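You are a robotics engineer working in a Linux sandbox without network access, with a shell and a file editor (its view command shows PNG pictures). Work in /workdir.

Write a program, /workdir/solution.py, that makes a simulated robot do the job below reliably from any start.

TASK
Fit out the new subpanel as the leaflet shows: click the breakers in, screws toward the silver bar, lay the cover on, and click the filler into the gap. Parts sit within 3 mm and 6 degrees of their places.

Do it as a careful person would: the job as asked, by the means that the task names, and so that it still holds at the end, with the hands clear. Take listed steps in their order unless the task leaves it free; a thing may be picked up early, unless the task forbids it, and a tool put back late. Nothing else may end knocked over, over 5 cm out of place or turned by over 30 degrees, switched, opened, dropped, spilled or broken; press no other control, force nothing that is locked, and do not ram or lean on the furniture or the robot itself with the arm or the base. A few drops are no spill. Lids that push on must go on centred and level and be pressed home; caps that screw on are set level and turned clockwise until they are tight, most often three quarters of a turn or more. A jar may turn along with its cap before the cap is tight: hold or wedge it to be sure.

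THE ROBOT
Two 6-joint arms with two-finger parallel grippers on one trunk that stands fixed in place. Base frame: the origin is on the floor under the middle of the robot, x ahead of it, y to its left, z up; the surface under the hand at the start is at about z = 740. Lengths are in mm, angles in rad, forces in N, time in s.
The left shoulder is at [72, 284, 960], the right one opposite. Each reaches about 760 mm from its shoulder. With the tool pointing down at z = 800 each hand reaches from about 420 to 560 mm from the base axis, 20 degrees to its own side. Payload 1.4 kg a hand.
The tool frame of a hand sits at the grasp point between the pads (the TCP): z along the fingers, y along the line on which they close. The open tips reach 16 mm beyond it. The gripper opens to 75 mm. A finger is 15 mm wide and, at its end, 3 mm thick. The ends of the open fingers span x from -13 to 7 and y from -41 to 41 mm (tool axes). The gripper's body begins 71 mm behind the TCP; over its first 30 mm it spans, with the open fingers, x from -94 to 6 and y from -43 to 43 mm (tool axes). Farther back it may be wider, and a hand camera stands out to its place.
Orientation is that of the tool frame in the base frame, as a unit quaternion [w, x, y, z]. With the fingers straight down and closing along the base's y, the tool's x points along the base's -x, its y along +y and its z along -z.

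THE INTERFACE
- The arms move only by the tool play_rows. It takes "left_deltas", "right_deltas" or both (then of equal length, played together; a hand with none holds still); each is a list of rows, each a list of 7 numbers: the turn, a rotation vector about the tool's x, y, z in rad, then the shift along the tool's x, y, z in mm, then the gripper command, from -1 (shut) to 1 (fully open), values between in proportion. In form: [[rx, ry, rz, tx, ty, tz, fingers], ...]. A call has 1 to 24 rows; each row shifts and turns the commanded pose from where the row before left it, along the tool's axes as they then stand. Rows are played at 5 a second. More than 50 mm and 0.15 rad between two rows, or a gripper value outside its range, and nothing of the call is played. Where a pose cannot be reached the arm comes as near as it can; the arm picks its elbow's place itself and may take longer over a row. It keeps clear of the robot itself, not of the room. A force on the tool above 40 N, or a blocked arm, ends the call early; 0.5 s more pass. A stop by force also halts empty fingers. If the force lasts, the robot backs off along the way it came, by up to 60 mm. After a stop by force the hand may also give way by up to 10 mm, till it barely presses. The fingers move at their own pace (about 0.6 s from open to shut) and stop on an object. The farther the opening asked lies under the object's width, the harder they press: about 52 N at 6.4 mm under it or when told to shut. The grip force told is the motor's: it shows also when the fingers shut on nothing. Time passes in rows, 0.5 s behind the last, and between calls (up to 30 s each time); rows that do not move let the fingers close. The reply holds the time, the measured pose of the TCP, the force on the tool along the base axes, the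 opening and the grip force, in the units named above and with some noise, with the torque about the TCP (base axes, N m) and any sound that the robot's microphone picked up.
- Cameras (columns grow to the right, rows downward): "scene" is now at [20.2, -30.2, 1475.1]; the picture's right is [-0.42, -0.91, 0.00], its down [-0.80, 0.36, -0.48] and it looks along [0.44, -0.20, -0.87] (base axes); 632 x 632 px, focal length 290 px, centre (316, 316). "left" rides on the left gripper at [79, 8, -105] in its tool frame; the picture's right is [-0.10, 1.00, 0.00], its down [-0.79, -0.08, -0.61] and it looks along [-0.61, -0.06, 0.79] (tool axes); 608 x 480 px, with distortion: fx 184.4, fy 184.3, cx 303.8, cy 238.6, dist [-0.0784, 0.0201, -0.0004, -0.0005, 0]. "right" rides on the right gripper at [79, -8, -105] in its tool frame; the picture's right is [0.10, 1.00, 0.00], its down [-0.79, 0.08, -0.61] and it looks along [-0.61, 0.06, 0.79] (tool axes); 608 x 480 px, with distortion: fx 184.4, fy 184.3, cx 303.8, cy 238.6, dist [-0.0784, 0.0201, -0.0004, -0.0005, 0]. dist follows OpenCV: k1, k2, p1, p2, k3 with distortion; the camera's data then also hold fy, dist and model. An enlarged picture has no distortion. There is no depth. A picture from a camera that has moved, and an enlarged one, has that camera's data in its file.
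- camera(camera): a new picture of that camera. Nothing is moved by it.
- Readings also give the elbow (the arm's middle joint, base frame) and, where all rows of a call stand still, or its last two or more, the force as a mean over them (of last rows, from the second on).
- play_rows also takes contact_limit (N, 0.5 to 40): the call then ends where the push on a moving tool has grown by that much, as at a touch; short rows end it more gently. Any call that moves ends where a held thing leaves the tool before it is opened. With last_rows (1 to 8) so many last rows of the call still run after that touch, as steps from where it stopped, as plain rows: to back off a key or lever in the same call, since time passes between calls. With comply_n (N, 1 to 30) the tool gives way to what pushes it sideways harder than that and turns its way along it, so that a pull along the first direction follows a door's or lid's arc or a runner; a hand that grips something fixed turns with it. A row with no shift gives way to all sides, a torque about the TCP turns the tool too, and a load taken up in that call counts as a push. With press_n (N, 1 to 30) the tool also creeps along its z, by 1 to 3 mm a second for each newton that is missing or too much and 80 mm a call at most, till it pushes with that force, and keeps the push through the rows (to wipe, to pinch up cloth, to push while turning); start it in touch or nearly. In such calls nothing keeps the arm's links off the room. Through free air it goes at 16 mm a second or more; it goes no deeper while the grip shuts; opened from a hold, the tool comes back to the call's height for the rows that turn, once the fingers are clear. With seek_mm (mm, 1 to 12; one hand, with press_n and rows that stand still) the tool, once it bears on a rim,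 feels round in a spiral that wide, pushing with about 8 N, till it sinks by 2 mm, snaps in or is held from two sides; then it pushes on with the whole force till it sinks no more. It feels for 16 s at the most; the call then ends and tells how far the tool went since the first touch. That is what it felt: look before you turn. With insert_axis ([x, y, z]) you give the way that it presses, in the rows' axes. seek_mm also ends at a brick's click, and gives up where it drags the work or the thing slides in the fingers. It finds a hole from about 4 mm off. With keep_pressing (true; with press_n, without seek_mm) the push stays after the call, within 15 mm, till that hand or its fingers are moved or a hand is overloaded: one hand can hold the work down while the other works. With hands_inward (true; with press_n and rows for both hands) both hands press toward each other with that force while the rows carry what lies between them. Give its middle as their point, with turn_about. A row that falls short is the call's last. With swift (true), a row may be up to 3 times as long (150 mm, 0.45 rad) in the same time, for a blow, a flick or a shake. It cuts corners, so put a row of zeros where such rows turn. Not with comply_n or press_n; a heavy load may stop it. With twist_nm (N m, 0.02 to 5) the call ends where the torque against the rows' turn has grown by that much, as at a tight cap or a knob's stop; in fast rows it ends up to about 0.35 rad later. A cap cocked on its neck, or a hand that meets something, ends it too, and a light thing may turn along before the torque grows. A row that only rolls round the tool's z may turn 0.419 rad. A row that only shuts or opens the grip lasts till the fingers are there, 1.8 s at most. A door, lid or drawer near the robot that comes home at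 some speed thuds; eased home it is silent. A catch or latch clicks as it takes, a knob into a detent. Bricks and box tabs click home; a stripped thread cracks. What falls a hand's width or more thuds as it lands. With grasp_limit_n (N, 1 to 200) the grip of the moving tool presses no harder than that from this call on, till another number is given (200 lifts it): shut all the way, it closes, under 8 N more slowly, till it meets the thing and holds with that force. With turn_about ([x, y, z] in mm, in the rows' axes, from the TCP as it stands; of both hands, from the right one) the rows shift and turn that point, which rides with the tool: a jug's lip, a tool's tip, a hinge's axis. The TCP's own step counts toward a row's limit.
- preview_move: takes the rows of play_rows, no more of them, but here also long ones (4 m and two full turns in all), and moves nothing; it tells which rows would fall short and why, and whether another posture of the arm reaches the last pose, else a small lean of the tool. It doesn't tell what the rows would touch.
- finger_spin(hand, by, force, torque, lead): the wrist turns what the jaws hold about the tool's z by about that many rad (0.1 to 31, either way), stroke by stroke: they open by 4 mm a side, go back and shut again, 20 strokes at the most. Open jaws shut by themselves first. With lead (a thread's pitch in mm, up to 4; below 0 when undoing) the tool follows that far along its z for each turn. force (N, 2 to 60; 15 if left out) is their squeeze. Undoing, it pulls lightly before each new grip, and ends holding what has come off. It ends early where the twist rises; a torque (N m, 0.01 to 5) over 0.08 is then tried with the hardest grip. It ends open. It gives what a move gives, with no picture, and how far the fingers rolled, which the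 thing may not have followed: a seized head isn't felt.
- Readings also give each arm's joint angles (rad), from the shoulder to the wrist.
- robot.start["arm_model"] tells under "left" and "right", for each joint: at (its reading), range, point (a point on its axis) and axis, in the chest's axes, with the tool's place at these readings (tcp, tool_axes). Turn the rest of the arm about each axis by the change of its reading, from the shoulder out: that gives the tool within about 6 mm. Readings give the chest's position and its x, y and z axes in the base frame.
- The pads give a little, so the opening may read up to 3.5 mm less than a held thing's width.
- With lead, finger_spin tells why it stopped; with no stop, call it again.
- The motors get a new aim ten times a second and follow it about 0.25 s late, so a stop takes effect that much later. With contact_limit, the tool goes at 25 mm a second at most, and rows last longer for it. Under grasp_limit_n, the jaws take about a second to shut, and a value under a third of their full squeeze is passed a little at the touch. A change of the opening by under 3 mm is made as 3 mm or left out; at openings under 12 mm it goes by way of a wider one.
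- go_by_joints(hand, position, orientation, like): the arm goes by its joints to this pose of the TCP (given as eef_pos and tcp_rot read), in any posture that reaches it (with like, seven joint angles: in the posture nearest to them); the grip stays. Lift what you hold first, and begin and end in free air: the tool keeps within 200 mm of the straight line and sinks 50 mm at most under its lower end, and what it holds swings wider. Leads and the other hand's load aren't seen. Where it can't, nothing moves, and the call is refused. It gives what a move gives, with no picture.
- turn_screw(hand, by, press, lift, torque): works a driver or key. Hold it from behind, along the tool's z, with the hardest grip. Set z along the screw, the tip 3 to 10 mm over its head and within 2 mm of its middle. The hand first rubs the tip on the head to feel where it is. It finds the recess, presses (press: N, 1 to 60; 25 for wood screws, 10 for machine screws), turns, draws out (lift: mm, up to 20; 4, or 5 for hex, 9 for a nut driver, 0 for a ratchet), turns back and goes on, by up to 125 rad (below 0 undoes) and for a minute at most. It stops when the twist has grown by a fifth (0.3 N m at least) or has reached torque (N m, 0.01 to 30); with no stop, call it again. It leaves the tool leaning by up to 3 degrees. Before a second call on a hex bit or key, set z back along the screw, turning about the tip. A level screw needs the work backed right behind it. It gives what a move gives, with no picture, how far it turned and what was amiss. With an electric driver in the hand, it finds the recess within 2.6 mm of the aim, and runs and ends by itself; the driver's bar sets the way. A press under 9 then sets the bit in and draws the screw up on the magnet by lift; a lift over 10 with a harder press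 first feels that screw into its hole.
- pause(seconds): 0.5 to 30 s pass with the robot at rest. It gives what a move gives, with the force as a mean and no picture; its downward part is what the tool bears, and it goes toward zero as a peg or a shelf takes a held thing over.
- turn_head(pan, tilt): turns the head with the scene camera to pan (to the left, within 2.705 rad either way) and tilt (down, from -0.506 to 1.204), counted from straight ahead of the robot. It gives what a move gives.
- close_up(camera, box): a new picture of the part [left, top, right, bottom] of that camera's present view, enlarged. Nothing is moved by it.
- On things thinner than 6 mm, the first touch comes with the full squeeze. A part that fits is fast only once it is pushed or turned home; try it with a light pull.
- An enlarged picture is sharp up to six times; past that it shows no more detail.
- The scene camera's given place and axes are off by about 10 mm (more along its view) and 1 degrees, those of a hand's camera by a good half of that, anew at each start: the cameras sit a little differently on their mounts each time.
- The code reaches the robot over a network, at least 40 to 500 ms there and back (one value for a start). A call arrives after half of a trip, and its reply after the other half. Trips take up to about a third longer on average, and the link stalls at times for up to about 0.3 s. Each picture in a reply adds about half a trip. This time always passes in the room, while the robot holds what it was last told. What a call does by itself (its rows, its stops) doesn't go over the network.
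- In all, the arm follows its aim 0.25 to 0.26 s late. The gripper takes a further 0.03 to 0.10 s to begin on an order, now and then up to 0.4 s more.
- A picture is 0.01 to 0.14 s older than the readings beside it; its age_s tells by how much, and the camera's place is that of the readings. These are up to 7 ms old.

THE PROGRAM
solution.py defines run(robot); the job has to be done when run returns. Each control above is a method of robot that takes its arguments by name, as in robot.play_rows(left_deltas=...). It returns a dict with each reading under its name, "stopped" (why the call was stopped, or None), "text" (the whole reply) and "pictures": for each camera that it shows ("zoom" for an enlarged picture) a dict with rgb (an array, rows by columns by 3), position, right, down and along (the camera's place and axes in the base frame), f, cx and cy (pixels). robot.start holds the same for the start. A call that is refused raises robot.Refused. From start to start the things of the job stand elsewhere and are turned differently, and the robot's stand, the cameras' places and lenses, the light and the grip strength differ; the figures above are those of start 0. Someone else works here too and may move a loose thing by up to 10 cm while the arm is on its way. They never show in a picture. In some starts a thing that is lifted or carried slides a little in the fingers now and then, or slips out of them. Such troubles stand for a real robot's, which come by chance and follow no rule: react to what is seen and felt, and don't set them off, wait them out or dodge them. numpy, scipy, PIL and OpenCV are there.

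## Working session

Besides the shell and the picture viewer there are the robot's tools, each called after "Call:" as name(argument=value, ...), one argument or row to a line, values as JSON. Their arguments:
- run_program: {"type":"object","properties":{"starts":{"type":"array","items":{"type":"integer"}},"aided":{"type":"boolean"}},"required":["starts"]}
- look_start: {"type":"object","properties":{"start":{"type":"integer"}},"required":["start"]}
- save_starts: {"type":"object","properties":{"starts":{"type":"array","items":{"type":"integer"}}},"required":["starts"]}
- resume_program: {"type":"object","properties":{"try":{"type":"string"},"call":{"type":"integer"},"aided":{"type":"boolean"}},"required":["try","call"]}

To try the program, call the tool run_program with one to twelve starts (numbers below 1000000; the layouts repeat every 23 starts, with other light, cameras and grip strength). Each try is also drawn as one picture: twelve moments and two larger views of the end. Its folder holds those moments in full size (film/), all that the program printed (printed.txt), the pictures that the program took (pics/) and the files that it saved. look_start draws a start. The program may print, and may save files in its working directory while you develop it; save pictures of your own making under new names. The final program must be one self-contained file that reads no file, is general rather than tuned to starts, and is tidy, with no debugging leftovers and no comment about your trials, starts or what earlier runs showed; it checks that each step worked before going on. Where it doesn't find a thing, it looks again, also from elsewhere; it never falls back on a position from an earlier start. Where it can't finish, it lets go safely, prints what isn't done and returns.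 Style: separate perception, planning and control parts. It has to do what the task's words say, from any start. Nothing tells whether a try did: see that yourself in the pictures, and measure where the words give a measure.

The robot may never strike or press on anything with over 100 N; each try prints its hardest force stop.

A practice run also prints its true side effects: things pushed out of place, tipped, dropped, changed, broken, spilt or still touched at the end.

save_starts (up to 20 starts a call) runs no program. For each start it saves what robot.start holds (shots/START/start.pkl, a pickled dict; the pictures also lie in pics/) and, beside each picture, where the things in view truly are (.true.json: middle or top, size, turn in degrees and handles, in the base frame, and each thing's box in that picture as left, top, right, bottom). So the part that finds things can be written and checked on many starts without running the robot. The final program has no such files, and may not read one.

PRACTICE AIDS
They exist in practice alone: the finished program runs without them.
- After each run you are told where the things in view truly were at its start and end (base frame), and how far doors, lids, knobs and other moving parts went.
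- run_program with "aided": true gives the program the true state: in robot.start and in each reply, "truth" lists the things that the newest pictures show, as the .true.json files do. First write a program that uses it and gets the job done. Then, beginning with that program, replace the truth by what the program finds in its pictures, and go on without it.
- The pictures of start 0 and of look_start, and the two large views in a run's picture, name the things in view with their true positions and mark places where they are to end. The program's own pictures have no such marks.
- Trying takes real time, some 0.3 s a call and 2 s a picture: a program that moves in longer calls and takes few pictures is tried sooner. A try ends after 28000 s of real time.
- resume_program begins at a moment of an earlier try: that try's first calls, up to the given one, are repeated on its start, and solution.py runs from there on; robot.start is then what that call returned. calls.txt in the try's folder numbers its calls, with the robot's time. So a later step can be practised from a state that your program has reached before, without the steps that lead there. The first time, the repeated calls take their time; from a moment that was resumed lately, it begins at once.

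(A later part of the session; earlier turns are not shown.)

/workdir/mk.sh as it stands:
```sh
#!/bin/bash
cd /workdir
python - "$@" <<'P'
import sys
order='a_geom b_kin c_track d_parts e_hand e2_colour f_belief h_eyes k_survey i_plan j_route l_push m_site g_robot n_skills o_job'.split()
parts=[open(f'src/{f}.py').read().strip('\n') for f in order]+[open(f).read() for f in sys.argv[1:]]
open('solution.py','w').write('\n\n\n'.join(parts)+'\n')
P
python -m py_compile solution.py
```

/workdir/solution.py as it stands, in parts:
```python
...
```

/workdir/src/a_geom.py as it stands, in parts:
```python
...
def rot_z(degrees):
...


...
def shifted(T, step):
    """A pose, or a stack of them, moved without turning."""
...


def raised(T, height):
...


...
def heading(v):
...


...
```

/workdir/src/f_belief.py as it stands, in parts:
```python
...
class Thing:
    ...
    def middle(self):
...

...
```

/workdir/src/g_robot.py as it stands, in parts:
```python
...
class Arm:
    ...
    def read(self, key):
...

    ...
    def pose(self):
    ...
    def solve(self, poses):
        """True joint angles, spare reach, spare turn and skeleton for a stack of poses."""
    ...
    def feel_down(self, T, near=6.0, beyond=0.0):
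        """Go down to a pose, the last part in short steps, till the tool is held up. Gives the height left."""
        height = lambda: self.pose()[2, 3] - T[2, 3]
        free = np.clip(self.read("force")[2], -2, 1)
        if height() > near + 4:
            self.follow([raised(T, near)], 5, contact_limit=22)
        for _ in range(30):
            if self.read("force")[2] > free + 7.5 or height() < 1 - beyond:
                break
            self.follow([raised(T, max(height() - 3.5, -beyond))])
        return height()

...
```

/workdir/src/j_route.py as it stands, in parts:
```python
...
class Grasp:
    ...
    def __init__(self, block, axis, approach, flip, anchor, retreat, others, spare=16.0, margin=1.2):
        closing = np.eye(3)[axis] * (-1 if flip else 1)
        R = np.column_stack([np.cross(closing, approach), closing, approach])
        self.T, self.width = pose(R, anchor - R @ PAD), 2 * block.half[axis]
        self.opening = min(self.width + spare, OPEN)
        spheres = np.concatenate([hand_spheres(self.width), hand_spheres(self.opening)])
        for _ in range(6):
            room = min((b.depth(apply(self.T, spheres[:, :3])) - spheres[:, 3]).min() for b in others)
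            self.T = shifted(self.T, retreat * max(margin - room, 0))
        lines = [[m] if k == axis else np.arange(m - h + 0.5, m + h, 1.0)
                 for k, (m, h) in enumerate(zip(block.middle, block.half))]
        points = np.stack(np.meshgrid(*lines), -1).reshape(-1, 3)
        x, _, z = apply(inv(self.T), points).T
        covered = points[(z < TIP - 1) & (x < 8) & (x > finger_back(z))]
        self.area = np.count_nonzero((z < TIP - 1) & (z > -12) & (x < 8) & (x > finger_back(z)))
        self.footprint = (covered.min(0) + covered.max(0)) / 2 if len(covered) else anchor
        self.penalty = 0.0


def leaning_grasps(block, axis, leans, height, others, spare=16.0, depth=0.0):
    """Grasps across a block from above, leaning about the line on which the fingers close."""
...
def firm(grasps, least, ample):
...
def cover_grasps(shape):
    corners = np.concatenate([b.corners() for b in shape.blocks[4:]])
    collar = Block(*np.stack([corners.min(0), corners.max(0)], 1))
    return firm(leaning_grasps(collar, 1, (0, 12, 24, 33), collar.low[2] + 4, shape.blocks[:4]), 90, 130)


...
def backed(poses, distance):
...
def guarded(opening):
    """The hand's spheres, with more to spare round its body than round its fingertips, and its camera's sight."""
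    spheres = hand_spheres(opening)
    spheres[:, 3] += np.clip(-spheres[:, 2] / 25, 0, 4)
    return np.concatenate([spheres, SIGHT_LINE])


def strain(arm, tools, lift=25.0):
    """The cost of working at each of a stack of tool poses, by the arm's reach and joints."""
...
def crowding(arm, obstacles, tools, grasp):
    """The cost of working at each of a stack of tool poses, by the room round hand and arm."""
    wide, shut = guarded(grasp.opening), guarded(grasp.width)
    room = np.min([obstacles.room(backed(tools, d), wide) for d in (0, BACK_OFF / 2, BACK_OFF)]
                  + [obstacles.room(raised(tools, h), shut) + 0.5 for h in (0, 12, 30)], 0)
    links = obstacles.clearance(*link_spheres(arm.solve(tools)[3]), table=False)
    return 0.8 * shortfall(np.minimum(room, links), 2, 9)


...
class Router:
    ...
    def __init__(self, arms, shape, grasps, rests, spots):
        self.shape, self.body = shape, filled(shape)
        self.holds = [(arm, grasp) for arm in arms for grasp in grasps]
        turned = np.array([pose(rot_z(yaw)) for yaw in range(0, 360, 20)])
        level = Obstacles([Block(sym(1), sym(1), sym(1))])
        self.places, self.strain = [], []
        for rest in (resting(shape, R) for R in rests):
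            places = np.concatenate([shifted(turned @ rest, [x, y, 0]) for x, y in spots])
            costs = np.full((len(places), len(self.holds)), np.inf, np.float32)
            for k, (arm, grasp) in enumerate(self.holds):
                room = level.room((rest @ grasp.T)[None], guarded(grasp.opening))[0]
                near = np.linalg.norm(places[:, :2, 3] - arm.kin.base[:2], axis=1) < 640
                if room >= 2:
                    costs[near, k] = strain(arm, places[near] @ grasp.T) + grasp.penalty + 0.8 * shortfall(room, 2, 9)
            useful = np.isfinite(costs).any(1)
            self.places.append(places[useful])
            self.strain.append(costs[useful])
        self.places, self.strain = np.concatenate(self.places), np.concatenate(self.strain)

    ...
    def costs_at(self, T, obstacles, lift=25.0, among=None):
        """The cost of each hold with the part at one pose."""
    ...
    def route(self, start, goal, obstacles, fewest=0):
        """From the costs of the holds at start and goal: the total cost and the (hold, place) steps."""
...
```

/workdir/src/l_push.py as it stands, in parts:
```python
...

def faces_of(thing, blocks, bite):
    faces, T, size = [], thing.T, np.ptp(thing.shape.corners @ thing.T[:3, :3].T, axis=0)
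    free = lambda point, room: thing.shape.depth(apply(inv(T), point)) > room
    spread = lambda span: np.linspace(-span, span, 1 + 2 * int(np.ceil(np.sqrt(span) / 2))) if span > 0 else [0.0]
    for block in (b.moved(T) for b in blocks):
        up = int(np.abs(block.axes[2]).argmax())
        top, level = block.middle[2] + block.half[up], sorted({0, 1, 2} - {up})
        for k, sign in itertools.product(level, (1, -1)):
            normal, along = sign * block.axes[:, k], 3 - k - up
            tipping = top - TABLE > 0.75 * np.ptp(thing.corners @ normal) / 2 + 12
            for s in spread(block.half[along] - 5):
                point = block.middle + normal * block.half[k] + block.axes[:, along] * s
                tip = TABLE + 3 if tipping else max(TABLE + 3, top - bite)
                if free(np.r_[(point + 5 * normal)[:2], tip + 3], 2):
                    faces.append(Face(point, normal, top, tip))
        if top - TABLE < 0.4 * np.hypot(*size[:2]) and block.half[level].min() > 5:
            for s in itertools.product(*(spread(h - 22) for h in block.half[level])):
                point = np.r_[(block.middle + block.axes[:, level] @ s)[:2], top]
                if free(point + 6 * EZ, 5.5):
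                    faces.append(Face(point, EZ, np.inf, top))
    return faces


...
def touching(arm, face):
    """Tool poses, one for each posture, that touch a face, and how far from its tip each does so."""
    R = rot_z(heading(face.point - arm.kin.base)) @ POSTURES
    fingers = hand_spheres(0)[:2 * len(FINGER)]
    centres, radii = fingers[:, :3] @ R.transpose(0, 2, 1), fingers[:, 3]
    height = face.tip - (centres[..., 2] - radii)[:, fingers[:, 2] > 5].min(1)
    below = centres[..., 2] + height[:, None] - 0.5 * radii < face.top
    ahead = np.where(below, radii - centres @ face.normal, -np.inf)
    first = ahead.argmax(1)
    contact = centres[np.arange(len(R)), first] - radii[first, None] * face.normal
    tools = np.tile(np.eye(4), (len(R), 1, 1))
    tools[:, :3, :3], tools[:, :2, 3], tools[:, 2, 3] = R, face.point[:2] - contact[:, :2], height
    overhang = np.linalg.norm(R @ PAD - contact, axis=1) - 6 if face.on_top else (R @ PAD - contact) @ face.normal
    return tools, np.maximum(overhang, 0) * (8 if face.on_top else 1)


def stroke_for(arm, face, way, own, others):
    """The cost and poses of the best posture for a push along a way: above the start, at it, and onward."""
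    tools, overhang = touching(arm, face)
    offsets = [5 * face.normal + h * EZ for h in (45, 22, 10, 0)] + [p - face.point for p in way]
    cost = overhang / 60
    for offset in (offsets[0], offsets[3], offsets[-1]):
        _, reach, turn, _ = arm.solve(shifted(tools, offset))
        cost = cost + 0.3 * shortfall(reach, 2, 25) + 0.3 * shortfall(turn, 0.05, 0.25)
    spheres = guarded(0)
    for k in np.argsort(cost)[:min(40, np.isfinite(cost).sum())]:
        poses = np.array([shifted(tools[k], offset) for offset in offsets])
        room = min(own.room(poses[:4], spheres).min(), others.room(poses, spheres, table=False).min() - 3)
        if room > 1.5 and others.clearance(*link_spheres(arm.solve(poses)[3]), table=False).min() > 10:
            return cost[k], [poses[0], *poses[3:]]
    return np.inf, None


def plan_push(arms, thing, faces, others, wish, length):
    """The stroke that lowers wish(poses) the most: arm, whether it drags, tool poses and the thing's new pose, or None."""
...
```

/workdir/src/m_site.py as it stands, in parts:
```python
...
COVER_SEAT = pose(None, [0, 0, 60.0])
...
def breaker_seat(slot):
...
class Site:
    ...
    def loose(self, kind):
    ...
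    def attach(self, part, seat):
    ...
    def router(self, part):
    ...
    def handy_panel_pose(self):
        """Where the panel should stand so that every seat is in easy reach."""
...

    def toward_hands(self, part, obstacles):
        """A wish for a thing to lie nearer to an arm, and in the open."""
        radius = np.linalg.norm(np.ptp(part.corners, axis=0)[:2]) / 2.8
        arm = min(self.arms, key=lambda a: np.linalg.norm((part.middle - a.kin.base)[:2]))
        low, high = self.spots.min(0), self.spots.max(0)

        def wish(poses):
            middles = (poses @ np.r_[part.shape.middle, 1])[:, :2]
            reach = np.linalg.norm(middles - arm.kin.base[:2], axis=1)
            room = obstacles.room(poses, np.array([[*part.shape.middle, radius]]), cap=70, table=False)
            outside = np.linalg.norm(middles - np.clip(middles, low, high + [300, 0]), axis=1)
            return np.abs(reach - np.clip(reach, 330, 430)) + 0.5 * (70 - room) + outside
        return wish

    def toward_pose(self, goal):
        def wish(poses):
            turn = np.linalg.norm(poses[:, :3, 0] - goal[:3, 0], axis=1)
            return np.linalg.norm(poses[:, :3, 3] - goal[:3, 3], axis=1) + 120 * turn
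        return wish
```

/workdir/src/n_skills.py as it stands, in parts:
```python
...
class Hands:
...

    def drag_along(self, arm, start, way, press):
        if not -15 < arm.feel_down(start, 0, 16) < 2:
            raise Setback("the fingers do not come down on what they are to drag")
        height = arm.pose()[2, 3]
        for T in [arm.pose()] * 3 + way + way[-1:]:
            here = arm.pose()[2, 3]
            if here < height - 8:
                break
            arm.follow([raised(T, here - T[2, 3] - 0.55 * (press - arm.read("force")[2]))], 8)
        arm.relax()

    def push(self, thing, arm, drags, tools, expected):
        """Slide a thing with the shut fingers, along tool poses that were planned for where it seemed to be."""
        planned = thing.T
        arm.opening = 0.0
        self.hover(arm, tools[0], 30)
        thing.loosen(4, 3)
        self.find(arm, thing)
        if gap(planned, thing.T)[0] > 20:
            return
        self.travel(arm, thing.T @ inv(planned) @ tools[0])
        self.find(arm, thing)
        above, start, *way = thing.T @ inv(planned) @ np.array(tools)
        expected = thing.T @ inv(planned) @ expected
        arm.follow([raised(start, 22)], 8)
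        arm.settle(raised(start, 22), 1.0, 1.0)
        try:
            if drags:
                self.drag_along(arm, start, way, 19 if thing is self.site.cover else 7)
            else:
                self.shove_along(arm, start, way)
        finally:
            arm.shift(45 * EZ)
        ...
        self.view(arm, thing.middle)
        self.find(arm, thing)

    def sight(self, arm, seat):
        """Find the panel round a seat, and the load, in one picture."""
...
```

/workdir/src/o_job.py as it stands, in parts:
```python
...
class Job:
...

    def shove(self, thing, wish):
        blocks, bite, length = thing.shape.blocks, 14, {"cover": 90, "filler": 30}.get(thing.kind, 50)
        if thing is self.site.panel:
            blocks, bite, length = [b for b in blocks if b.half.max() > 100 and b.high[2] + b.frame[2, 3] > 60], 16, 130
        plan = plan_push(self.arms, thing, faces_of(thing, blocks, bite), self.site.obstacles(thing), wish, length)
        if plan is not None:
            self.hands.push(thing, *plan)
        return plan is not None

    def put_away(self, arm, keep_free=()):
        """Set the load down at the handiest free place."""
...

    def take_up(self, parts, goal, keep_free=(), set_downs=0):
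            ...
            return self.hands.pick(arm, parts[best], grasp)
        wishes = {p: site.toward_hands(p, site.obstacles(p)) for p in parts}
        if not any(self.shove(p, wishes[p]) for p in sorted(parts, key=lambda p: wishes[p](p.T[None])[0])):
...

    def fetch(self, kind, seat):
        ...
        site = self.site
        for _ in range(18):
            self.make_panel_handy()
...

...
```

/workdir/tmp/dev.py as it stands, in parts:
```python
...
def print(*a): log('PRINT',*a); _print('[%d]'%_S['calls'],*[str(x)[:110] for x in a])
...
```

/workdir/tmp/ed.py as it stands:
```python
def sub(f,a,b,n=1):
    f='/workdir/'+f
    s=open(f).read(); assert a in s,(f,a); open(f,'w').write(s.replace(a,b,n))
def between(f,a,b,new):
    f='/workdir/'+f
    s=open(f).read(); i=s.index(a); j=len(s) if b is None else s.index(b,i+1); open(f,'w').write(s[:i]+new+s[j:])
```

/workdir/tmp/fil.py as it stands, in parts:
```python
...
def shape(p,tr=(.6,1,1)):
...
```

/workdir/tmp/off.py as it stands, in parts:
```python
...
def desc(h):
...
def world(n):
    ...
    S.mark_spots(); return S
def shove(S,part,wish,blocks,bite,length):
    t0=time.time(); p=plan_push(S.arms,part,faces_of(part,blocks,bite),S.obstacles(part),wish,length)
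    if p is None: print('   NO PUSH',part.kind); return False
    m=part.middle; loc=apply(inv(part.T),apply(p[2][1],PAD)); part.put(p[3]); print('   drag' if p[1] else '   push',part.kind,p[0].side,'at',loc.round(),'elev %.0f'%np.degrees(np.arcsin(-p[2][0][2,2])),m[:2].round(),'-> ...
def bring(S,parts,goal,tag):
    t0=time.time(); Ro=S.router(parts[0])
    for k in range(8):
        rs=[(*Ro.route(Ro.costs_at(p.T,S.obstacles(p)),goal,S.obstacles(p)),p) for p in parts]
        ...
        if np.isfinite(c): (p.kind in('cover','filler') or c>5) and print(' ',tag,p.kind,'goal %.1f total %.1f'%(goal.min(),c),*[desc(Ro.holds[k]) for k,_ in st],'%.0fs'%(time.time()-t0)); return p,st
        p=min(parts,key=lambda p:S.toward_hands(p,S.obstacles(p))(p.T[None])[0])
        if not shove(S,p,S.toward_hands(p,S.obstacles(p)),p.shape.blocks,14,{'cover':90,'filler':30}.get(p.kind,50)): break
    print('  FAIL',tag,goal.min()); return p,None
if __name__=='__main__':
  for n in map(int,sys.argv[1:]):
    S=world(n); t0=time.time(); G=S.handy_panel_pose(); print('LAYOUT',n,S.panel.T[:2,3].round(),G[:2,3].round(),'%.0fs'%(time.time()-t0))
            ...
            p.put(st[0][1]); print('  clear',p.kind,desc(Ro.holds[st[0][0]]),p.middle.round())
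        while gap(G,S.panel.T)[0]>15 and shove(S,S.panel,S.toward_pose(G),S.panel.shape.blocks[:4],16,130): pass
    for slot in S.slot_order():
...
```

```bash
cd /workdir; python - <<'E'
exec(open('tmp/ed.py').read())
sub('src/l_push.py',"def faces_of(thing, blocks, bite):","def faces_of(thing, blocks, bite, light):")
sub('src/l_push.py',"        if top - TABLE < 0.4 * np.hypot(*size[:2]) and block.half[level].min() > 5:","        if light and top - TABLE < 0.4 * np.hypot(*size[:2]) and block.half[level].min() > 5:")
sub('src/l_push.py',"""    overhang = np.linalg.norm(R @ PAD - contact, axis=1) - 6 if face.on_top else (R @ PAD - contact) @ face.normal
    return tools, np.maximum(overhang, 0) * (8 if face.on_top else 1)
""","""    if face.on_top:
        return tools, np.maximum(np.linalg.norm(R @ PAD - contact, axis=1) - 6, 0) / 7.5
    overhang = np.maximum((R @ PAD - contact) @ face.normal, 0)
    return tools, np.where(overhang < 1.5 * (face.top - face.tip), overhang / 60, np.inf)
""")
sub('src/l_push.py',"and how far from its tip each does so.","and the cost of doing so away from the fingertips.")
sub('src/l_push.py',"    tools, overhang = touching(arm, face)\n","    tools, cost = touching(arm, face)\n")
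sub('src/l_push.py',"    cost = overhang / 60\n","")
sub('src/n_skills.py',"self.drag_along(arm, start, way, 19 if thing is self.site.cover else 7)","self.drag_along(arm, start, way)")
sub('src/n_skills.py',"def drag_along(self, arm, start, way, press):","def drag_along(self, arm, start, way, press=7.0):")
between('src/o_job.py',"    def shove(self, thing, wish):","    def put_away",'''    def shove(self, thing, wish):
        plan = self.site.push_for(thing, wish)
        if plan is not None:
            self.hands.push(thing, *plan)
        return plan is not None

''')
sub('src/o_job.py',"for _ in range(18):","for _ in range(30):")
between('src/m_site.py',"    def toward_hands(","    def toward_pose",'''    def push_for(self, thing, wish):
        """The plan of the best push for a thing, or None."""
        blocks, length = thing.shape.blocks, {"panel": 130, "cover": 90, "filler": 30}.get(thing.kind, 50)
        if thing is self.panel:
            blocks = blocks[:4]
        faces = faces_of(thing, blocks, 16 if thing is self.panel else 14, thing not in (self.panel, self.cover))
        return plan_push(self.arms, thing, faces, self.obstacles(thing), wish, length)

    def toward_hands(self, part):
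        """A wish for a thing to lie nearer to an arm and in the open; of the cover, one end of its window first."""
        radius, obstacles = np.linalg.norm(np.ptp(part.corners, axis=0)[:2]) / 2.8, self.obstacles(part)
        base = min((a.kin.base[:2] for a in self.arms), key=lambda b: np.linalg.norm(part.middle[:2] - b))
        ends = np.array([[x, SLOT_LINE, 0, 1] for x in sym(130)]).T
        low, high = self.spots.min(0), self.spots.max(0)

        def wish(poses):
            middles = (poses @ np.r_[part.shape.middle, 1])[:, :2]
            reach = np.linalg.norm(middles - base, axis=1)
            room = obstacles.room(poses, np.array([[*part.shape.middle, radius]]), cap=70, table=False)
            outside = np.linalg.norm(middles - np.clip(middles, low, high + [300, 0]), axis=1)
            cost = np.abs(reach - np.clip(reach, 330, 430)) + 0.5 * (70 - room) + outside
            if part is self.cover:
                cost += 2 * np.maximum(np.linalg.norm((poses @ ends)[:, :2] - base[:, None], axis=1).min(1) - 540, 0)
            return cost
        return wish

''')
sub('src/o_job.py',"site.toward_hands(p, site.obstacles(p))","site.toward_hands(p)")
between('tmp/off.py',"def shove(","    if p is None","def shove(S,part,wish):\n    t0=time.time(); p=S.push_for(part,wish)\n")
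sub('tmp/off.py',"S.toward_hands(p,S.obstacles(p))(p.T","S.toward_hands(p)(p.T")
sub('tmp/off.py',"S.toward_hands(p,S.obstacles(p)),p.shape.blocks,14,{'cover':90,'filler':30}.get(p.kind,50))","S.toward_hands(p))")
sub('tmp/off.py',",S.panel.shape.blocks[:4],16,130)",")")
sub('tmp/off.py',"for k in range(8):","for k in range(14):")
sub('tmp/off.py',"m[:2].round(),'->',part.middle[:2].round(),","m[:2].round(),'->',part.middle[:2].round(),'%.0f'%heading(part.T[:3,0]),")
E
cat > tmp/offc.py <<'E'
exec(open('/workdir/tmp/off.py').read().split("if __name__=='__main__':\n  for")[0])
dx=float(sys.argv[1])
for n in map(int,sys.argv[2:]):
    S=world(n); S.panel.put(S.handy_panel_pose()); S.cover.put(shifted(S.cover.T,[dx,0,0])); print('LAYOUT',n,S.cover.middle.round(),'%.0f'%heading(S.cover.T[:3,0]))
    for slot in LEAFLET: p=S.loose(LEAFLET[slot])[0]; S.attach(p,breaker_seat(slot))
    p=S.cover; goal=S.router(p).costs_at(S.panel.T@COVER_SEAT,S.obstacles(p),55); bring(S,[p],goal,'')
E
(python tmp/offc.py 0 0 1 2 3 4 5 > tmp/o1.txt 2>&1 &  python tmp/offc.py 0 6 7 8 9 10 11 > tmp/o2.txt 2>&1; wait); cat tmp/o1.txt tmp/o2.txt | sed 's/  */ /g'
```

```text
LAYOUT 0 [726. 78. 751.] -6
 push cover left at [-117. 4. 13.] elev 70 [726. 78.] -> [636. 87.] -6 0.5s
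 cover goal 0.7 total 2.2 lN-33 rN+0 1s
LAYOUT 1 [743. 353. 751.] -62
 push cover left at [-65. 12. 13.] elev 46 [743. 353.] -> [663. 330.] -55 0.7s
 push cover left at [-119. 12. 14.] elev 46 [663. 330.] -> [595. 384.] -51 0.8s
 cover goal 0.7 total 1.9 lN-33 lN+24 2s
LAYOUT 2 [684. 155. 751.] 111
 push cover left at [-9. 24. 13.] elev 46 [684. 155.] -> [595. 147.] 109 0.5s
 cover goal 0.7 total 2.2 lN+33 rN-12 1s
LAYOUT 3 [789. 340. 751.] 135
 push cover left at [51. 18. 14.] elev 38 [789. 340.] -> [717. 295.] 141 0.5s
 push cover left at [120. 21. 9.] elev 70 [717. 295.] -> [635. 331.] 142 0.5s
 cover goal 0.9 total 3.5 lN+33 rN+33 1s
LAYOUT 4 [735. 283. 751.] -174
 push cover left at [117. 5. 13.] elev 70 [735. 283.] -> [645. 274.] -175 0.3s
 push cover left at [121. 3. 8.] elev 85 [645. 274.] -> [562. 293.] 179 0.3s
 push cover left at [120. 2. 8.] elev 85 [562. 293.] -> [483. 294.] 179 1.1s
 NO PUSH cover
 FAIL 0.689795918367347
LAYOUT 5 [776. 146. 751.] -96
 push cover left at [-166. -92. 9.] elev 46 [776. 146.] -> [763. 95.] -81 0.5s
 push cover left at [-112. 22. 13.] elev 38 [763. 95.] -> [725. 170.] -75 0.8s
 push cover left at [-42. 12. 13.] elev 46 [725. 170.] -> [639. 165.] -69 0.5s
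 cover goal 0.7 total 3.0 lN-33 rN+0 2s
LAYOUT 6 [782. 345. 751.] 74
 push cover left at [-87. 18. 13.] elev 46 [782. 345.] -> [705. 352.] 65 0.7s
 push cover left at [ 9. 23. 13.] elev 46 [705. 352.] -> [616. 366.] 66 0.6s
 cover goal 0.7 total 3.2 lN-24 rN+24 1s
LAYOUT 7 [681. 338. 751.] 84
 push cover left at [-15. 22. 14.] elev 56 [681. 338.] -> [592. 326.] 82 0.8s
 cover goal 0.7 total 2.5 lN-33 rN+0 1s
LAYOUT 8 [737. 116. 751.] 118
 push cover left at [120. 1. 9.] elev 46 [737. 116.] -> [676. 178.] 122 0.4s
 push cover left at [-31. 25. 13.] elev 46 [676. 178.] -> [591. 155.] 118 0.4s
 cover goal 0.7 total 2.1 lN+24 rN+0 1s
LAYOUT 9 [778. 352. 751.] -6
 push cover left at [-113. 7. 14.] elev 56 [778. 352.] -> [689. 362.] -6 0.6s
 push cover left at [-120. 18. 8.] elev 85 [689. 362.] -> [601. 368.] -2 0.4s
 cover goal 0.7 total 3.0 lN-24 rN+33 1s
LAYOUT 10 [725. 192. 751.] 83
 push cover left at [24. 20. 13.] elev 56 [725. 192.] -> [641. 197.] 90 0.7s
 push cover left at [23. 25. 13.] elev 70 [641. 197.] -> [554. 218.] 93 0.5s
 cover goal 0.7 total 1.7 lN+0 rN+0 1s
LAYOUT 11 [743. 167. 751.] 24
 push cover left at [-117. 19. 14.] elev 56 [743. 167.] -> [654. 155.] 22 0.4s
 cover goal 0.7 total 2.5 lN-33 rN+0 0s
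```

```bash
cd /workdir; cat > tmp/t1.py <<'E'
exec(open('/workdir/tmp/off.py').read().split("if __name__=='__main__':\n  for")[0])
S=world(4); S.panel.put(S.handy_panel_pose()); print(S.panel.middle,heading(S.panel.T[:3,0]))
for slot in LEAFLET: p=S.loose(LEAFLET[slot])[0]; S.attach(p,breaker_seat(slot))
p=S.cover; p.put(shifted(p.T,[-170,0,0])); Ro=S.router(p)
goal=Ro.costs_at(S.panel.T@COVER_SEAT,S.obstacles(p),55); st=Ro.costs_at(p.T,S.obstacles(p))
for k,h in enumerate(Ro.holds):
    if np.isfinite(goal[k]) or np.isfinite(st[k]): print(k,desc(h),h[1].T[:3,1].round(),'start %.1f goal %.1f'%(st[k],goal[k]))
print(S.spots.min(0),S.spots.max(0),len(Ro.places))
ob=S.obstacles(p); free=ob.room(Ro.places,np.array([[*Ro.shape.middle,0]]),cap=200,table=False); fits=ob.room(Ro.places,Ro.body,table=False)>15
print((free>117).sum(),fits.sum())
for r in np.flatnonzero(fits):
    c=Ro.strain[r]; a=np.isfinite(c+st).any(); b=np.isfinite(c+goal).any()
    if b: print(Ro.places[r][:2,3].round(),'%.0f'%heading(Ro.places[r][:3,0]),a,b,end=' | ')
E
python tmp/t1.py | cut -c1-1500
```

```text
[413.  -74.  774.5] -92.6774808153716
11 lN+12 [-0. -1. -0.] start 0.1 goal inf
12 lN+24 [-0. -1. -0.] start 0.2 goal inf
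13 lN+33 [-0. -1. -0.] start 0.2 goal inf
18 rN+12 [0. 1. 0.] start inf goal 1.2
19 rN+24 [0. 1. 0.] start inf goal 1.0
24 rN+0 [-0. -1. -0.] start inf goal 0.7
27 rN+33 [-0. -1. -0.] start inf goal 0.9
[ 270.  -568.7] [585.  331.3] 2740
948 501
[ 270. -569.] 0 False True | [ 270. -569.] 20 False True | [ 270. -569.] 40 False True | [ 270. -569.] 60 False True | [ 270. -569.] 80 False True | [ 270. -569.] 120 False True | [ 270. -569.] 140 False True | [ 270. -569.] 180 False True | [ 270. -569.] -160 False True | [ 270. -569.] -140 False True | [ 270. -569.] -120 False True | [ 270. -569.] -100 False True | [ 270. -569.] -60 False True | [ 270. -569.] -40 False True | [ 270. -524.] 20 False True | [ 270. -524.] 40 False True | [ 270. -524.] 60 False True | [ 270. -524.] 80 False True | [ 270. -524.] -160 False True | [ 270. -524.] -140 False True | [ 270. -524.] -120 False True | [ 270. -524.] -100 False True | [ 270. -479.] 60 False True | [ 270. -479.] -120 False True | [ 315. -569.] 0 False True | [ 315. -569.] 20 False True | [ 315. -569.] 40 False True | [ 315. -569.] 60 False True | [ 315. -569.] 80 False True | [ 315. -569.] 100 False True | [ 315. -569.] 120 False True | [ 315. -569.] 140 False True | [ 315. -569.] 160 False True | [ 315. -569.] 180 False True | [ 315. -569.] -160 False True | [ 315. -569.] -140 False True | [ 315. -569.] -120 False True | [ 315. -569.] -100 False True | [ 315. -569.] -80 False True | [ 315. -569.] -60 False True | [ 315. -569.] -40 False True | [ 315. -569.] -20 False True | [ 315. -524.] 20 False True | [ 315. -524.] 40 False True | [ 315. -524.] 60 False True | [ 315. -524.] 80 False True | [ 315. -524.] 100 False True | [ 315. -524.] 140 False True | [ 315. -524.] 160 Fa
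```

```bash
cd /workdir; cat > tmp/t1.py <<'E'
exec(open('/workdir/tmp/off.py').read().split("if __name__=='__main__':\n  for")[0])
S=world(4); S.panel.put(S.handy_panel_pose())
for slot in LEAFLET: p=S.loose(LEAFLET[slot])[0]; S.attach(p,breaker_seat(slot))
p=S.cover; p.put(shifted(p.T,[-170,0,0])); Ro=S.router(p); T=S.panel.T@COVER_SEAT; ob=S.obstacles(p)
for k,(a,g) in enumerate(Ro.holds):
    t=(T@g.T)[None]; q,re,tu,_=a.solve(np.concatenate([t,raised(t,55),backed(t,35)]))
    print(k,desc((a,g)),t[0,:3,0].round(1),'reach',re.round(),'turn',tu.round(2),'q',q[0].round(2),'crowd %.1f'%crowding(a,ob,t,g)[0])
print(S.arms[0].kin.limits.T)
E
python tmp/t1.py | head -14| cut -c1-200
```

```text
0 lN-33 [ 0.   0.8 -0.5] reach [64. 49. 67.] turn [0.88 0.7  0.81] q [ 0.71  0.86  1.25  0.66  1.13 -0.82] crowd inf
1 lN-24 [ 0.   0.9 -0.4] reach [38. 23. 38.] turn [0.65 0.45 0.58] q [ 0.75  0.97  1.01  0.88  1.26 -0.82] crowd inf
2 lN-12 [ 0.   1.  -0.2] reach [  3. -12.  -1.] turn [0.24 0.03 0.06] q [ 0.81  1.25  0.45  1.3   1.42 -0.8 ] crowd inf
3 lN+0 [0. 1. 0.] reach [-32. -46. -40.] turn [ 0.01 -0.09 -0.05] q [ 0.86  1.38  0.24  1.52  1.57 -0.76] crowd 0.7
4 lN+12 [0.  1.  0.2] reach [-67. -79. -79.] turn [-0.11 -0.2  -0.17] q [ 0.9   1.41  0.24  1.65  1.71 -0.71] crowd 0.7
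5 lN+24 [0.  0.9 0.4] reach [-101. -109. -116.] turn [-0.24 -0.33 -0.29] q [ 0.93  1.46  0.24  1.77  1.83 -0.64] crowd 0.7
6 lN+33 [0.  0.8 0.5] reach [-124. -131. -143.] turn [-0.34 -0.42 -0.39] q [ 0.95  1.5   0.24  1.87  1.91 -0.58] crowd inf
7 lN-33 [-0.  -0.8  0.5] reach [111. 101. 114.] turn [-0.11 -0.11 -0.07] q [0.57 0.79 1.58 0.46 1.08 2.17] crowd inf
8 lN-24 [-0.  -0.9  0.4] reach [92. 79. 92.] turn [-0.11 -0.11 -0.09] q [0.61 0.81 1.45 0.64 1.22 2.17] crowd 0.7
9 lN-12 [-0.  -1.   0.2] reach [63. 48. 58.] turn [-0.14 -0.14 -0.13] q [0.67 0.88 1.24 0.9  1.4  2.2 ] crowd 0.7
10 lN+0 [-0. -1.  0.] reach [30. 15. 21.] turn [-0.19 -0.19 -0.19] q [0.72 1.02 0.92 1.2  1.57 2.25] crowd 0.7
11 lN+12 [-0.  -1.  -0.2] reach [ -5. -20. -19.] turn [-0.26 -0.26 -0.27] q [0.78 1.35 0.24 1.69 1.73 2.32] crowd inf
12 lN+24 [-0.  -0.9 -0.4] reach [-42. -55. -59.] turn [-0.34 -0.39 -0.36] q [0.83 1.38 0.24 1.83 1.86 2.4 ] crowd inf
13 lN+33 [-0.  -0.8 -0.5] reach [-69. -81. -89.] turn [-0.42 -0.5  -0.46] q [0.87 1.4  0.24 1.94 1.95 2.48] crowd 0.7
```

```bash
cd /workdir; python - <<'E'
exec(open('tmp/ed.py').read())
sub('src/j_route.py',"""        self.penalty = 0.0

""","""        self.penalty, self.sight = 0.0, SIGHT_LINE

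    def guarded(self, opening):
        return np.concatenate([guarded(opening), self.sight])

""")
sub('src/j_route.py',"""    return firm(leaning_grasps(collar, 1, (0, 12, 24, 33), collar.low[2] + 4, shape.blocks[:4]), 90, 130)
""","""    grasps = leaning_grasps(collar, 1, (0, 12, 24, 33), collar.low[2] + 4, shape.blocks[:4])
    for grasp in grasps:
        grasp.sight = SIGHT_LINE[:4]
    return firm(grasps, 90, 130)
""")
sub('src/j_route.py','''than round its fingertips, and its camera's sight."""''','''than round its fingertips."""''')
sub('src/j_route.py',"    return np.concatenate([spheres, SIGHT_LINE])\n","    return spheres\n")
sub('src/j_route.py',"wide, shut = guarded(grasp.opening), guarded(grasp.width)","wide, shut = grasp.guarded(grasp.opening), grasp.guarded(grasp.width)")
sub('src/j_route.py',"[None], guarded(grasp.opening))[0]","[None], grasp.guarded(grasp.opening))[0]")
sub('src/j_route.py',"""    def guarded(self, opening):
""","""    def guarded(self, opening):
        \"\"\"The spheres that must stay free: the hand's, and its camera's line of sight.\"\"\"
""")
sub('src/l_push.py',"    spheres = guarded(0)\n","    spheres = np.concatenate([guarded(0), SIGHT_LINE])\n")
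E
cat > tmp/t1.py <<'E'
exec(open('/workdir/tmp/off.py').read().split("if __name__=='__main__':\n  for")[0])
S=world(4); P0=S.panel.T
for slot in LEAFLET: p=S.loose(LEAFLET[slot])[0]; S.attach(p,breaker_seat(slot))
p=S.cover; Ro=S.router(p); S.filler.anchor=None
for yaw in map(int,sys.argv[1:]):
  print('yaw',yaw)
  for x in (380,410,440,470):
    row=[]
    for y in (0,-40,-80,-120,-160,-200,-250):
        S.panel.put(pose(rot_z(yaw),[x,y,740])); cs=[]
        for cy in (0,85):
            p.put(pose(rot_z(cy),[560,300,740])); ob=S.obstacles(p)
            c,st=Ro.route(Ro.costs_at(p.T,ob),Ro.costs_at(S.panel.T@COVER_SEAT,ob,55),ob); cs.append('%.1f'%c)
        row.append('/'.join(cs))
    print(x,*row)
E
(python tmp/t1.py -90 0 > tmp/o1.txt 2>&1 &  python tmp/t1.py 90 180 > tmp/o2.txt 2>&1; wait); cat tmp/o1.txt tmp/o2.txt
```

```text
yaw -90
380 0.9/0.7 0.9/0.9 1.1/1.1 1.1/1.1 1.1/1.1 2.2/1.7 1.9/1.7
410 0.9/0.9 1.1/1.1 1.1/1.1 1.1/1.1 2.3/2.0 2.2/1.7 1.9/1.7
440 1.1/1.1 1.1/1.1 1.1/1.1 1.6/1.6 2.3/2.1 2.2/1.7 1.9/1.7
470 1.1/1.4 1.1/1.1 1.6/1.6 2.6/2.3 2.3/2.1 1.9/1.7 1.9/1.7
yaw 0
380 0.9/0.7 0.9/0.9 0.9/0.9 1.1/1.1 1.2/1.2 1.9/1.7 1.9/1.7
410 0.9/0.9 0.9/0.9 1.1/1.1 1.1/1.1 1.7/1.7 2.0/1.7 1.9/1.7
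440 0.9/0.9 1.1/1.1 1.1/1.1 1.1/1.1 2.3/2.0 2.0/1.7 1.9/1.7
470 1.1/1.1 1.1/1.1 1.1/1.1 1.7/1.7 2.3/2.0 2.0/1.7 1.9/1.7
yaw 90
380 1.9/0.7 2.1/0.9 2.1/0.9 2.2/1.1 2.3/1.2 2.3/1.5 1.9/1.7
410 2.0/0.7 2.1/0.9 2.2/1.1 2.3/1.2 2.3/1.3 2.3/1.7 1.9/1.7
440 2.2/0.9 2.2/1.1 2.3/1.1 2.3/1.2 2.3/1.9 2.3/1.7 1.9/1.7
470 2.4/1.1 2.3/1.1 2.3/1.2 2.6/1.7 2.3/1.9 2.0/1.7 1.9/1.7
yaw 180
380 2.0/0.8 2.1/0.9 2.2/1.1 2.3/1.2 2.2/1.8 1.9/1.7 1.9/1.7
410 2.1/0.9 2.2/1.1 2.3/1.2 2.3/1.5 2.2/2.0 2.0/1.7 1.9/1.7
440 2.2/1.0 2.2/1.1 2.3/1.2 2.3/2.1 2.2/2.1 2.0/1.7 1.9/1.7
470 2.2/1.1 2.3/1.2 2.6/1.5 2.3/2.1 2.2/2.1 2.0/1.7 1.9/1.7
```

```bash
cd /workdir; (python tmp/off.py 0 1 2 3 4 5 > tmp/o1.txt 2>&1 &  python tmp/off.py 6 7 8 9 10 11 > tmp/o2.txt 2>&1; wait); cat tmp/o1.txt tmp/o2.txt | sed 's/  */ /g' | grep -v "push cover" | cut -c1-90; ./mk.sh tmp/dev.py tmp/cfg.py
```

```text
LAYOUT 0 [ 429. -278.] [ 429. -278.] 2s
 drag fifteen right at [ 22. -14. 24.] elev 20 [ 617. -704.] -> [ 540. -640.] -23 0.1s
 cover goal 0.7 total 2.2 lN-33 rN+0 1s
 drag filler right at [ 0. -3. 29.] elev 20 [ 483. -796.] -> [ 437. -757.] -178 0.1s
 filler goal 0.5 total 1.2 rN-35 0s
LAYOUT 1 [586. -29.] [486. 1.] 2s
 clear ground fault lN+90 [315. 422. 753.]
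 clear twenty lH [270. 107. 753.]
 clear fifteen rH [ 270. -343. 753.]
 push panel right at [28. 87. 59.] elev 70 [586. -29.] -> [496. 9.] 81 0.2s
 cover goal 0.7 total 1.9 lN-33 lN+24 2s
 filler goal 0.7 total 2.3 rN+0 lN+24 1s
LAYOUT 2 [ 395. -198.] [ 395. -198.] 1s
 cover goal 0.7 total 2.2 lN+33 rN+0 0s
 filler goal 0.4 total 0.6 rN+0 0s
LAYOUT 3 [591. -60.] [471. -60.] 1s
 push panel right at [ -1. -86. 58.] elev 85 [591. -60.] -> [477. -53.] -94 0.1s
 cover goal 0.9 total 3.0 lN+33 lN-33 1s
 filler goal 0.7 total 0.9 rN-12 0s
LAYOUT 4 [553. -74.] [413. -74.] 1s
 clear twenty rH [ 540. -344. 753.]
 clear twenty lN+58 [270. 241. 777.]
 clear twenty lN+58 [270. 331. 778.]
 push panel right at [ -4. -88. 58.] elev 85 [553. -74.] -> [423. -68.] -93 0.1s
 cover goal 0.7 total 2.6 lN+33 lN-33 0s
 filler goal 0.6 total 2.2 rN+45 rN+0 1s
LAYOUT 5 [ 455. -227.] [ 455. -227.] 1s
 cover goal 0.7 total 2.9 lN-33 rN-12 2s
 drag filler right at [-0. 3. 29.] elev 20 [ 723. -606.] -> [ 667. -585.] 54 0.1s
 filler goal 0.5 total 2.7 rN+45 rN+0 8s
LAYOUT 6 [578. -34.] [418. -64.] 2s
 clear twenty rN+45 [ 405. -369. 777.]
 clear ground fault rN+45 [ 495. -504. 777.]
 clear fifteen rH [ 270. -324. 753.]
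 push panel right at [ -0. -86. 58.] elev 85 [578. -34.] -> [448. -38.] -88 0.2s
 push panel left at [ 19. -88. 58.] elev 85 [448. -38.] -> [417. -48.] -88 0.1s
 push panel left at [-162. 24. 59.] elev 70 [417. -48.] -> [418. -64.] -88 0.1s
 drag fifteen right at [23. -6. 28.] elev 46 [ 640. -264.] -> [ 547. -300.] 49 0.2s
 cover goal 0.7 total 1.1 lN-33 1s
 filler goal 0.6 total 1.2 rN-35 0s
LAYOUT 7 [ 543. -116.] [ 543. -116.] 2s
 drag fifteen right at [23. 1. 24.] elev 46 [ 681. -438.] -> [ 581. -441.] 144 0.1s
 cover goal 0.7 total 2.2 lN-12 rN-33 1s
 filler goal 0.7 total 2.5 rN+12 rN+24 9s
LAYOUT 8 [ 370. -201.] [ 370. -201.] 1s
 drag twenty right at [23. 7. 26.] elev 70 [ 602. -258.] -> [ 556. -346.] 19 0.6s
 cover goal 0.7 total 2.1 lN+24 rN+0 1s
 filler goal 0.5 total 2.4 rN+45 rN+0 5s
LAYOUT 9 [595. -61.] [435. -91.] 1s
 clear fifteen rH [ 270. -514. 753.]
 clear fifteen rN+45 [ 495. -379. 777.]
 push panel right at [ 0. -86. 58.] elev 85 [595. -61.] -> [466. -77.] -83 0.1s
 push panel left at [ 28. -88. 58.] elev 70 [466. -77.] -> [436. -89.] -83 0.1s
 drag twenty right at [-23. -14. 28.] elev 46 [ 644. -318.] -> [ 549. -343.] -77 0.1s
 cover goal 0.7 total 1.1 lN-33 1s
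 filler goal 0.7 total 0.8 rN+0 0s
LAYOUT 10 [ 422. -249.] [ 422. -249.] 1s
 drag twenty left at [ 22. -15. 23.] elev 20 [289. -64.] -> [381. -25.] 37 0.4s
 cover goal 0.7 total 1.7 lN+0 rN+0 1s
 filler goal 0.5 total 1.3 rN-35 0s
LAYOUT 11 [ 492. -245.] [ 492. -245.] 1s
 cover goal 0.7 total 2.5 lN-33 rN+0 0s
 filler goal 0.4 total 2.1 rN-45 rN+35 4s
```

Call:
run_program(
  starts=[2,4,6,7],
  aided=true,
)

```text
start 2: the program ran to its end; ended at 1353 s after 923 calls; force stops 0; side effects: none; picture: runs/030_start2/film.png
truly, at the start (base frame, mm): new subpanel middle [395.0, -198.0, 774.0], turned -173.0 degrees; subpanel cover middle [684.0, 155.0, 750.0], turned 110.0 degrees; double breaker middle [447.0, 268.0, 765.0], turned -82.0 degrees; twenty amp breaker middle [284.0, 142.0, 752.0], turned -113.0 degrees; fifteen amp breaker middle [304.0, -455.0, 752.0], turned 151.0 degrees; ground fault breaker middle [339.0, -3.0, 752.0], turned 79.0 degrees; twenty amp breaker middle [423.0, 143.0, 752.0], turned -67.0 degrees; fifteen amp breaker middle [587.0, -576.0, 752.0], turned 104.0 degrees; fifteen amp breaker middle [550.0, -378.0, 752.0], turned -137.0 degrees; twenty amp breaker middle [449.0, -430.0, 752.0], turned 177.0 degrees; filler plate middle [410.0, -597.0, 750.0], turned -142.0 degrees
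truly, at the end (base frame, mm): new subpanel middle [395.0, -198.0, 774.0], turned -173.0 degrees; subpanel cover middle [395.0, -198.0, 810.0], turned -173.0 degrees; double breaker middle [498.0, -201.0, 794.0], turned -174.0 degrees; twenty amp breaker middle [460.0, -206.0, 794.0], turned -173.0 degrees; fifteen amp breaker middle [334.0, -221.0, 794.0], turned -173.0 degrees; ground fault breaker middle [410.0, -212.0, 794.0], turned -173.0 degrees; twenty amp breaker middle [384.0, -215.0, 794.0], turned -173.0 degrees; fifteen amp breaker middle [435.0, -209.0, 794.0], turned -174.0 degrees; fifteen amp breaker middle [309.0, -224.0, 794.0], turned -173.0 degrees; twenty amp breaker middle [283.0, -227.0, 794.0], turned -173.0 degrees; filler plate middle [359.0, -218.0, 821.0], turned -173.0 degrees
[279] Setback: the twenty is not where it was
[317] Setback: the twenty slipped out of the fingers
[923] The subpanel is fitted out.
[923] FINISHED real 963

start 4: the program ran to its end; ended at 1653 s after 1063 calls; force stops 0; side effects: none; picture: runs/030_start4/film.png
truly, at the start (base frame, mm): new subpanel middle [553.0, -74.0, 774.0], turned -93.0 degrees; subpanel cover middle [735.0, 283.0, 750.0], turned -174.0 degrees; double breaker middle [397.0, 377.0, 765.0], turned -70.0 degrees; twenty amp breaker middle [334.0, 98.0, 752.0], turned 165.0 degrees; fifteen amp breaker middle [342.0, -543.0, 752.0], turned -13.0 degrees; ground fault breaker middle [426.0, 248.0, 778.0], turned -103.0 degrees; twenty amp breaker middle [348.0, -6.0, 752.0], turned 159.0 degrees; fifteen amp breaker middle [587.0, -591.0, 752.0], turned -82.0 degrees; fifteen amp breaker middle [382.0, -368.0, 752.0], turned 34.0 degrees; twenty amp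 breaker middle [292.0, -137.0, 752.0], turned -115.0 degrees; filler plate middle [626.0, -475.0, 750.0], turned 73.0 degrees
truly, at the end (base frame, mm): new subpanel middle [420.0, -103.0, 774.0], turned -93.0 degrees; subpanel cover middle [421.0, -102.0, 810.0], turned -93.0 degrees; double breaker middle [440.0, -2.0, 794.0], turned -92.0 degrees; twenty amp breaker middle [434.0, -117.0, 794.0], turned -93.0 degrees; fifteen amp breaker middle [437.0, -66.0, 794.0], turned -93.0 degrees; ground fault breaker middle [436.0, -91.0, 794.0], turned -93.0 degrees; twenty amp breaker middle [438.0, -40.0, 794.0], turned -93.0 degrees; fifteen amp breaker middle [431.0, -193.0, 794.0], turned -93.0 degrees; fifteen amp breaker middle [432.0, -167.0, 794.0], turned -93.0 degrees; twenty amp breaker middle [429.0, -218.0, 794.0], turned -93.0 degrees; filler plate middle [434.0, -141.0, 821.0], turned -93.0 degrees
[1063] The subpanel is fitted out.
[1063] FINISHED real 1198

start 6: the program ran to its end; ended at 1560 s after 1188 calls; force stops 0; side effects: none; picture: runs/030_start6/film.png
truly, at the start (base frame, mm): new subpanel middle [578.0, -34.0, 774.0], turned -88.0 degrees; subpanel cover middle [782.0, 345.0, 750.0], turned 74.0 degrees; double breaker middle [423.0, 402.0, 765.0], turned -14.0 degrees; twenty amp breaker middle [354.0, 190.0, 752.0], turned 37.0 degrees; fifteen amp breaker middle [331.0, -514.0, 752.0], turned 53.0 degrees; ground fault breaker middle [386.0, 9.0, 752.0], turned -140.0 degrees; twenty amp breaker middle [551.0, 308.0, 752.0], turned 69.0 degrees; fifteen amp breaker middle [640.0, -264.0, 752.0], turned -76.0 degrees; fifteen amp breaker middle [353.0, -98.0, 752.0], turned 36.0 degrees; twenty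 amp breaker middle [501.0, -249.0, 752.0], turned -74.0 degrees; filler plate middle [629.0, -439.0, 750.0], turned -76.0 degrees
truly, at the end (base frame, mm): new subpanel middle [404.0, -37.0, 774.0], turned -87.0 degrees; subpanel cover middle [405.0, -38.0, 810.0], turned -87.0 degrees; double breaker middle [413.0, 65.0, 794.0], turned -87.0 degrees; twenty amp breaker middle [426.0, -150.0, 794.0], turned -87.0 degrees; fifteen amp breaker middle [424.0, -125.0, 794.0], turned -87.0 degrees; ground fault breaker middle [418.0, -24.0, 794.0], turned -86.0 degrees; twenty amp breaker middle [415.0, 27.0, 794.0], turned -86.0 degrees; fifteen amp breaker middle [417.0, 2.0, 794.0], turned -86.0 degrees; fifteen amp breaker middle [423.0, -100.0, 794.0], turned -87.0 degrees; twenty amp breaker middle [420.0, -49.0, 794.0], turned -86.0 degrees; filler plate middle [422.0, -75.0, 821.0], turned -87.0 degrees
[475] Setback: no free way for the right hand
[1188] The subpanel is fitted out.
[1188] FINISHED real 1190

start 7: the program ran to its end; ended at 1467 s after 1148 calls; force stops 0; side effects: none; picture: runs/030_start7/film.png
truly, at the start (base frame, mm): new subpanel middle [543.0, -116.0, 774.0], turned 86.0 degrees; subpanel cover middle [681.0, 338.0, 750.0], turned 84.0 degrees; double breaker middle [466.0, 394.0, 765.0], turned -154.0 degrees; twenty amp breaker middle [341.0, 253.0, 752.0], turned 168.0 degrees; fifteen amp breaker middle [681.0, -438.0, 752.0], turned 18.0 degrees; ground fault breaker middle [471.0, 147.0, 752.0], turned 8.0 degrees; twenty amp breaker middle [341.0, -12.0, 752.0], turned 64.0 degrees; fifteen amp breaker middle [373.0, -556.0, 752.0], turned 24.0 degrees; fifteen amp breaker middle [439.0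, -421.0, 752.0], turned 29.0 degrees; twenty amp breaker middle [303.0, -316.0, 752.0], turned 93.0 degrees; filler plate middle [543.0, -316.0, 750.0], turned 89.0 degrees
truly, at the end (base frame, mm): new subpanel middle [543.0, -117.0, 774.0], turned 86.0 degrees; subpanel cover middle [544.0, -117.0, 810.0], turned 86.0 degrees; double breaker middle [521.0, -218.0, 794.0], turned 85.0 degrees; twenty amp breaker middle [524.0, -179.0, 794.0], turned 85.0 degrees; fifteen amp breaker middle [525.0, -154.0, 794.0], turned 85.0 degrees; ground fault breaker middle [527.0, -129.0, 794.0], turned 86.0 degrees; twenty amp breaker middle [536.0, -2.0, 794.0], turned 85.0 degrees; fifteen amp breaker middle [534.0, -27.0, 794.0], turned 86.0 degrees; fifteen amp breaker middle [533.0, -53.0, 794.0], turned 86.0 degrees; twenty amp breaker middle [529.0, -103.0, 794.0], turned 86.0 degrees; filler plate middle [532.0, -78.0, 821.0], turned -94.0 degrees
[130] Setback: the fifteen is not where it was
[763] Setback: the twenty is not where it was
[1148] The subpanel is fitted out.
[1148] FINISHED real 1146
```

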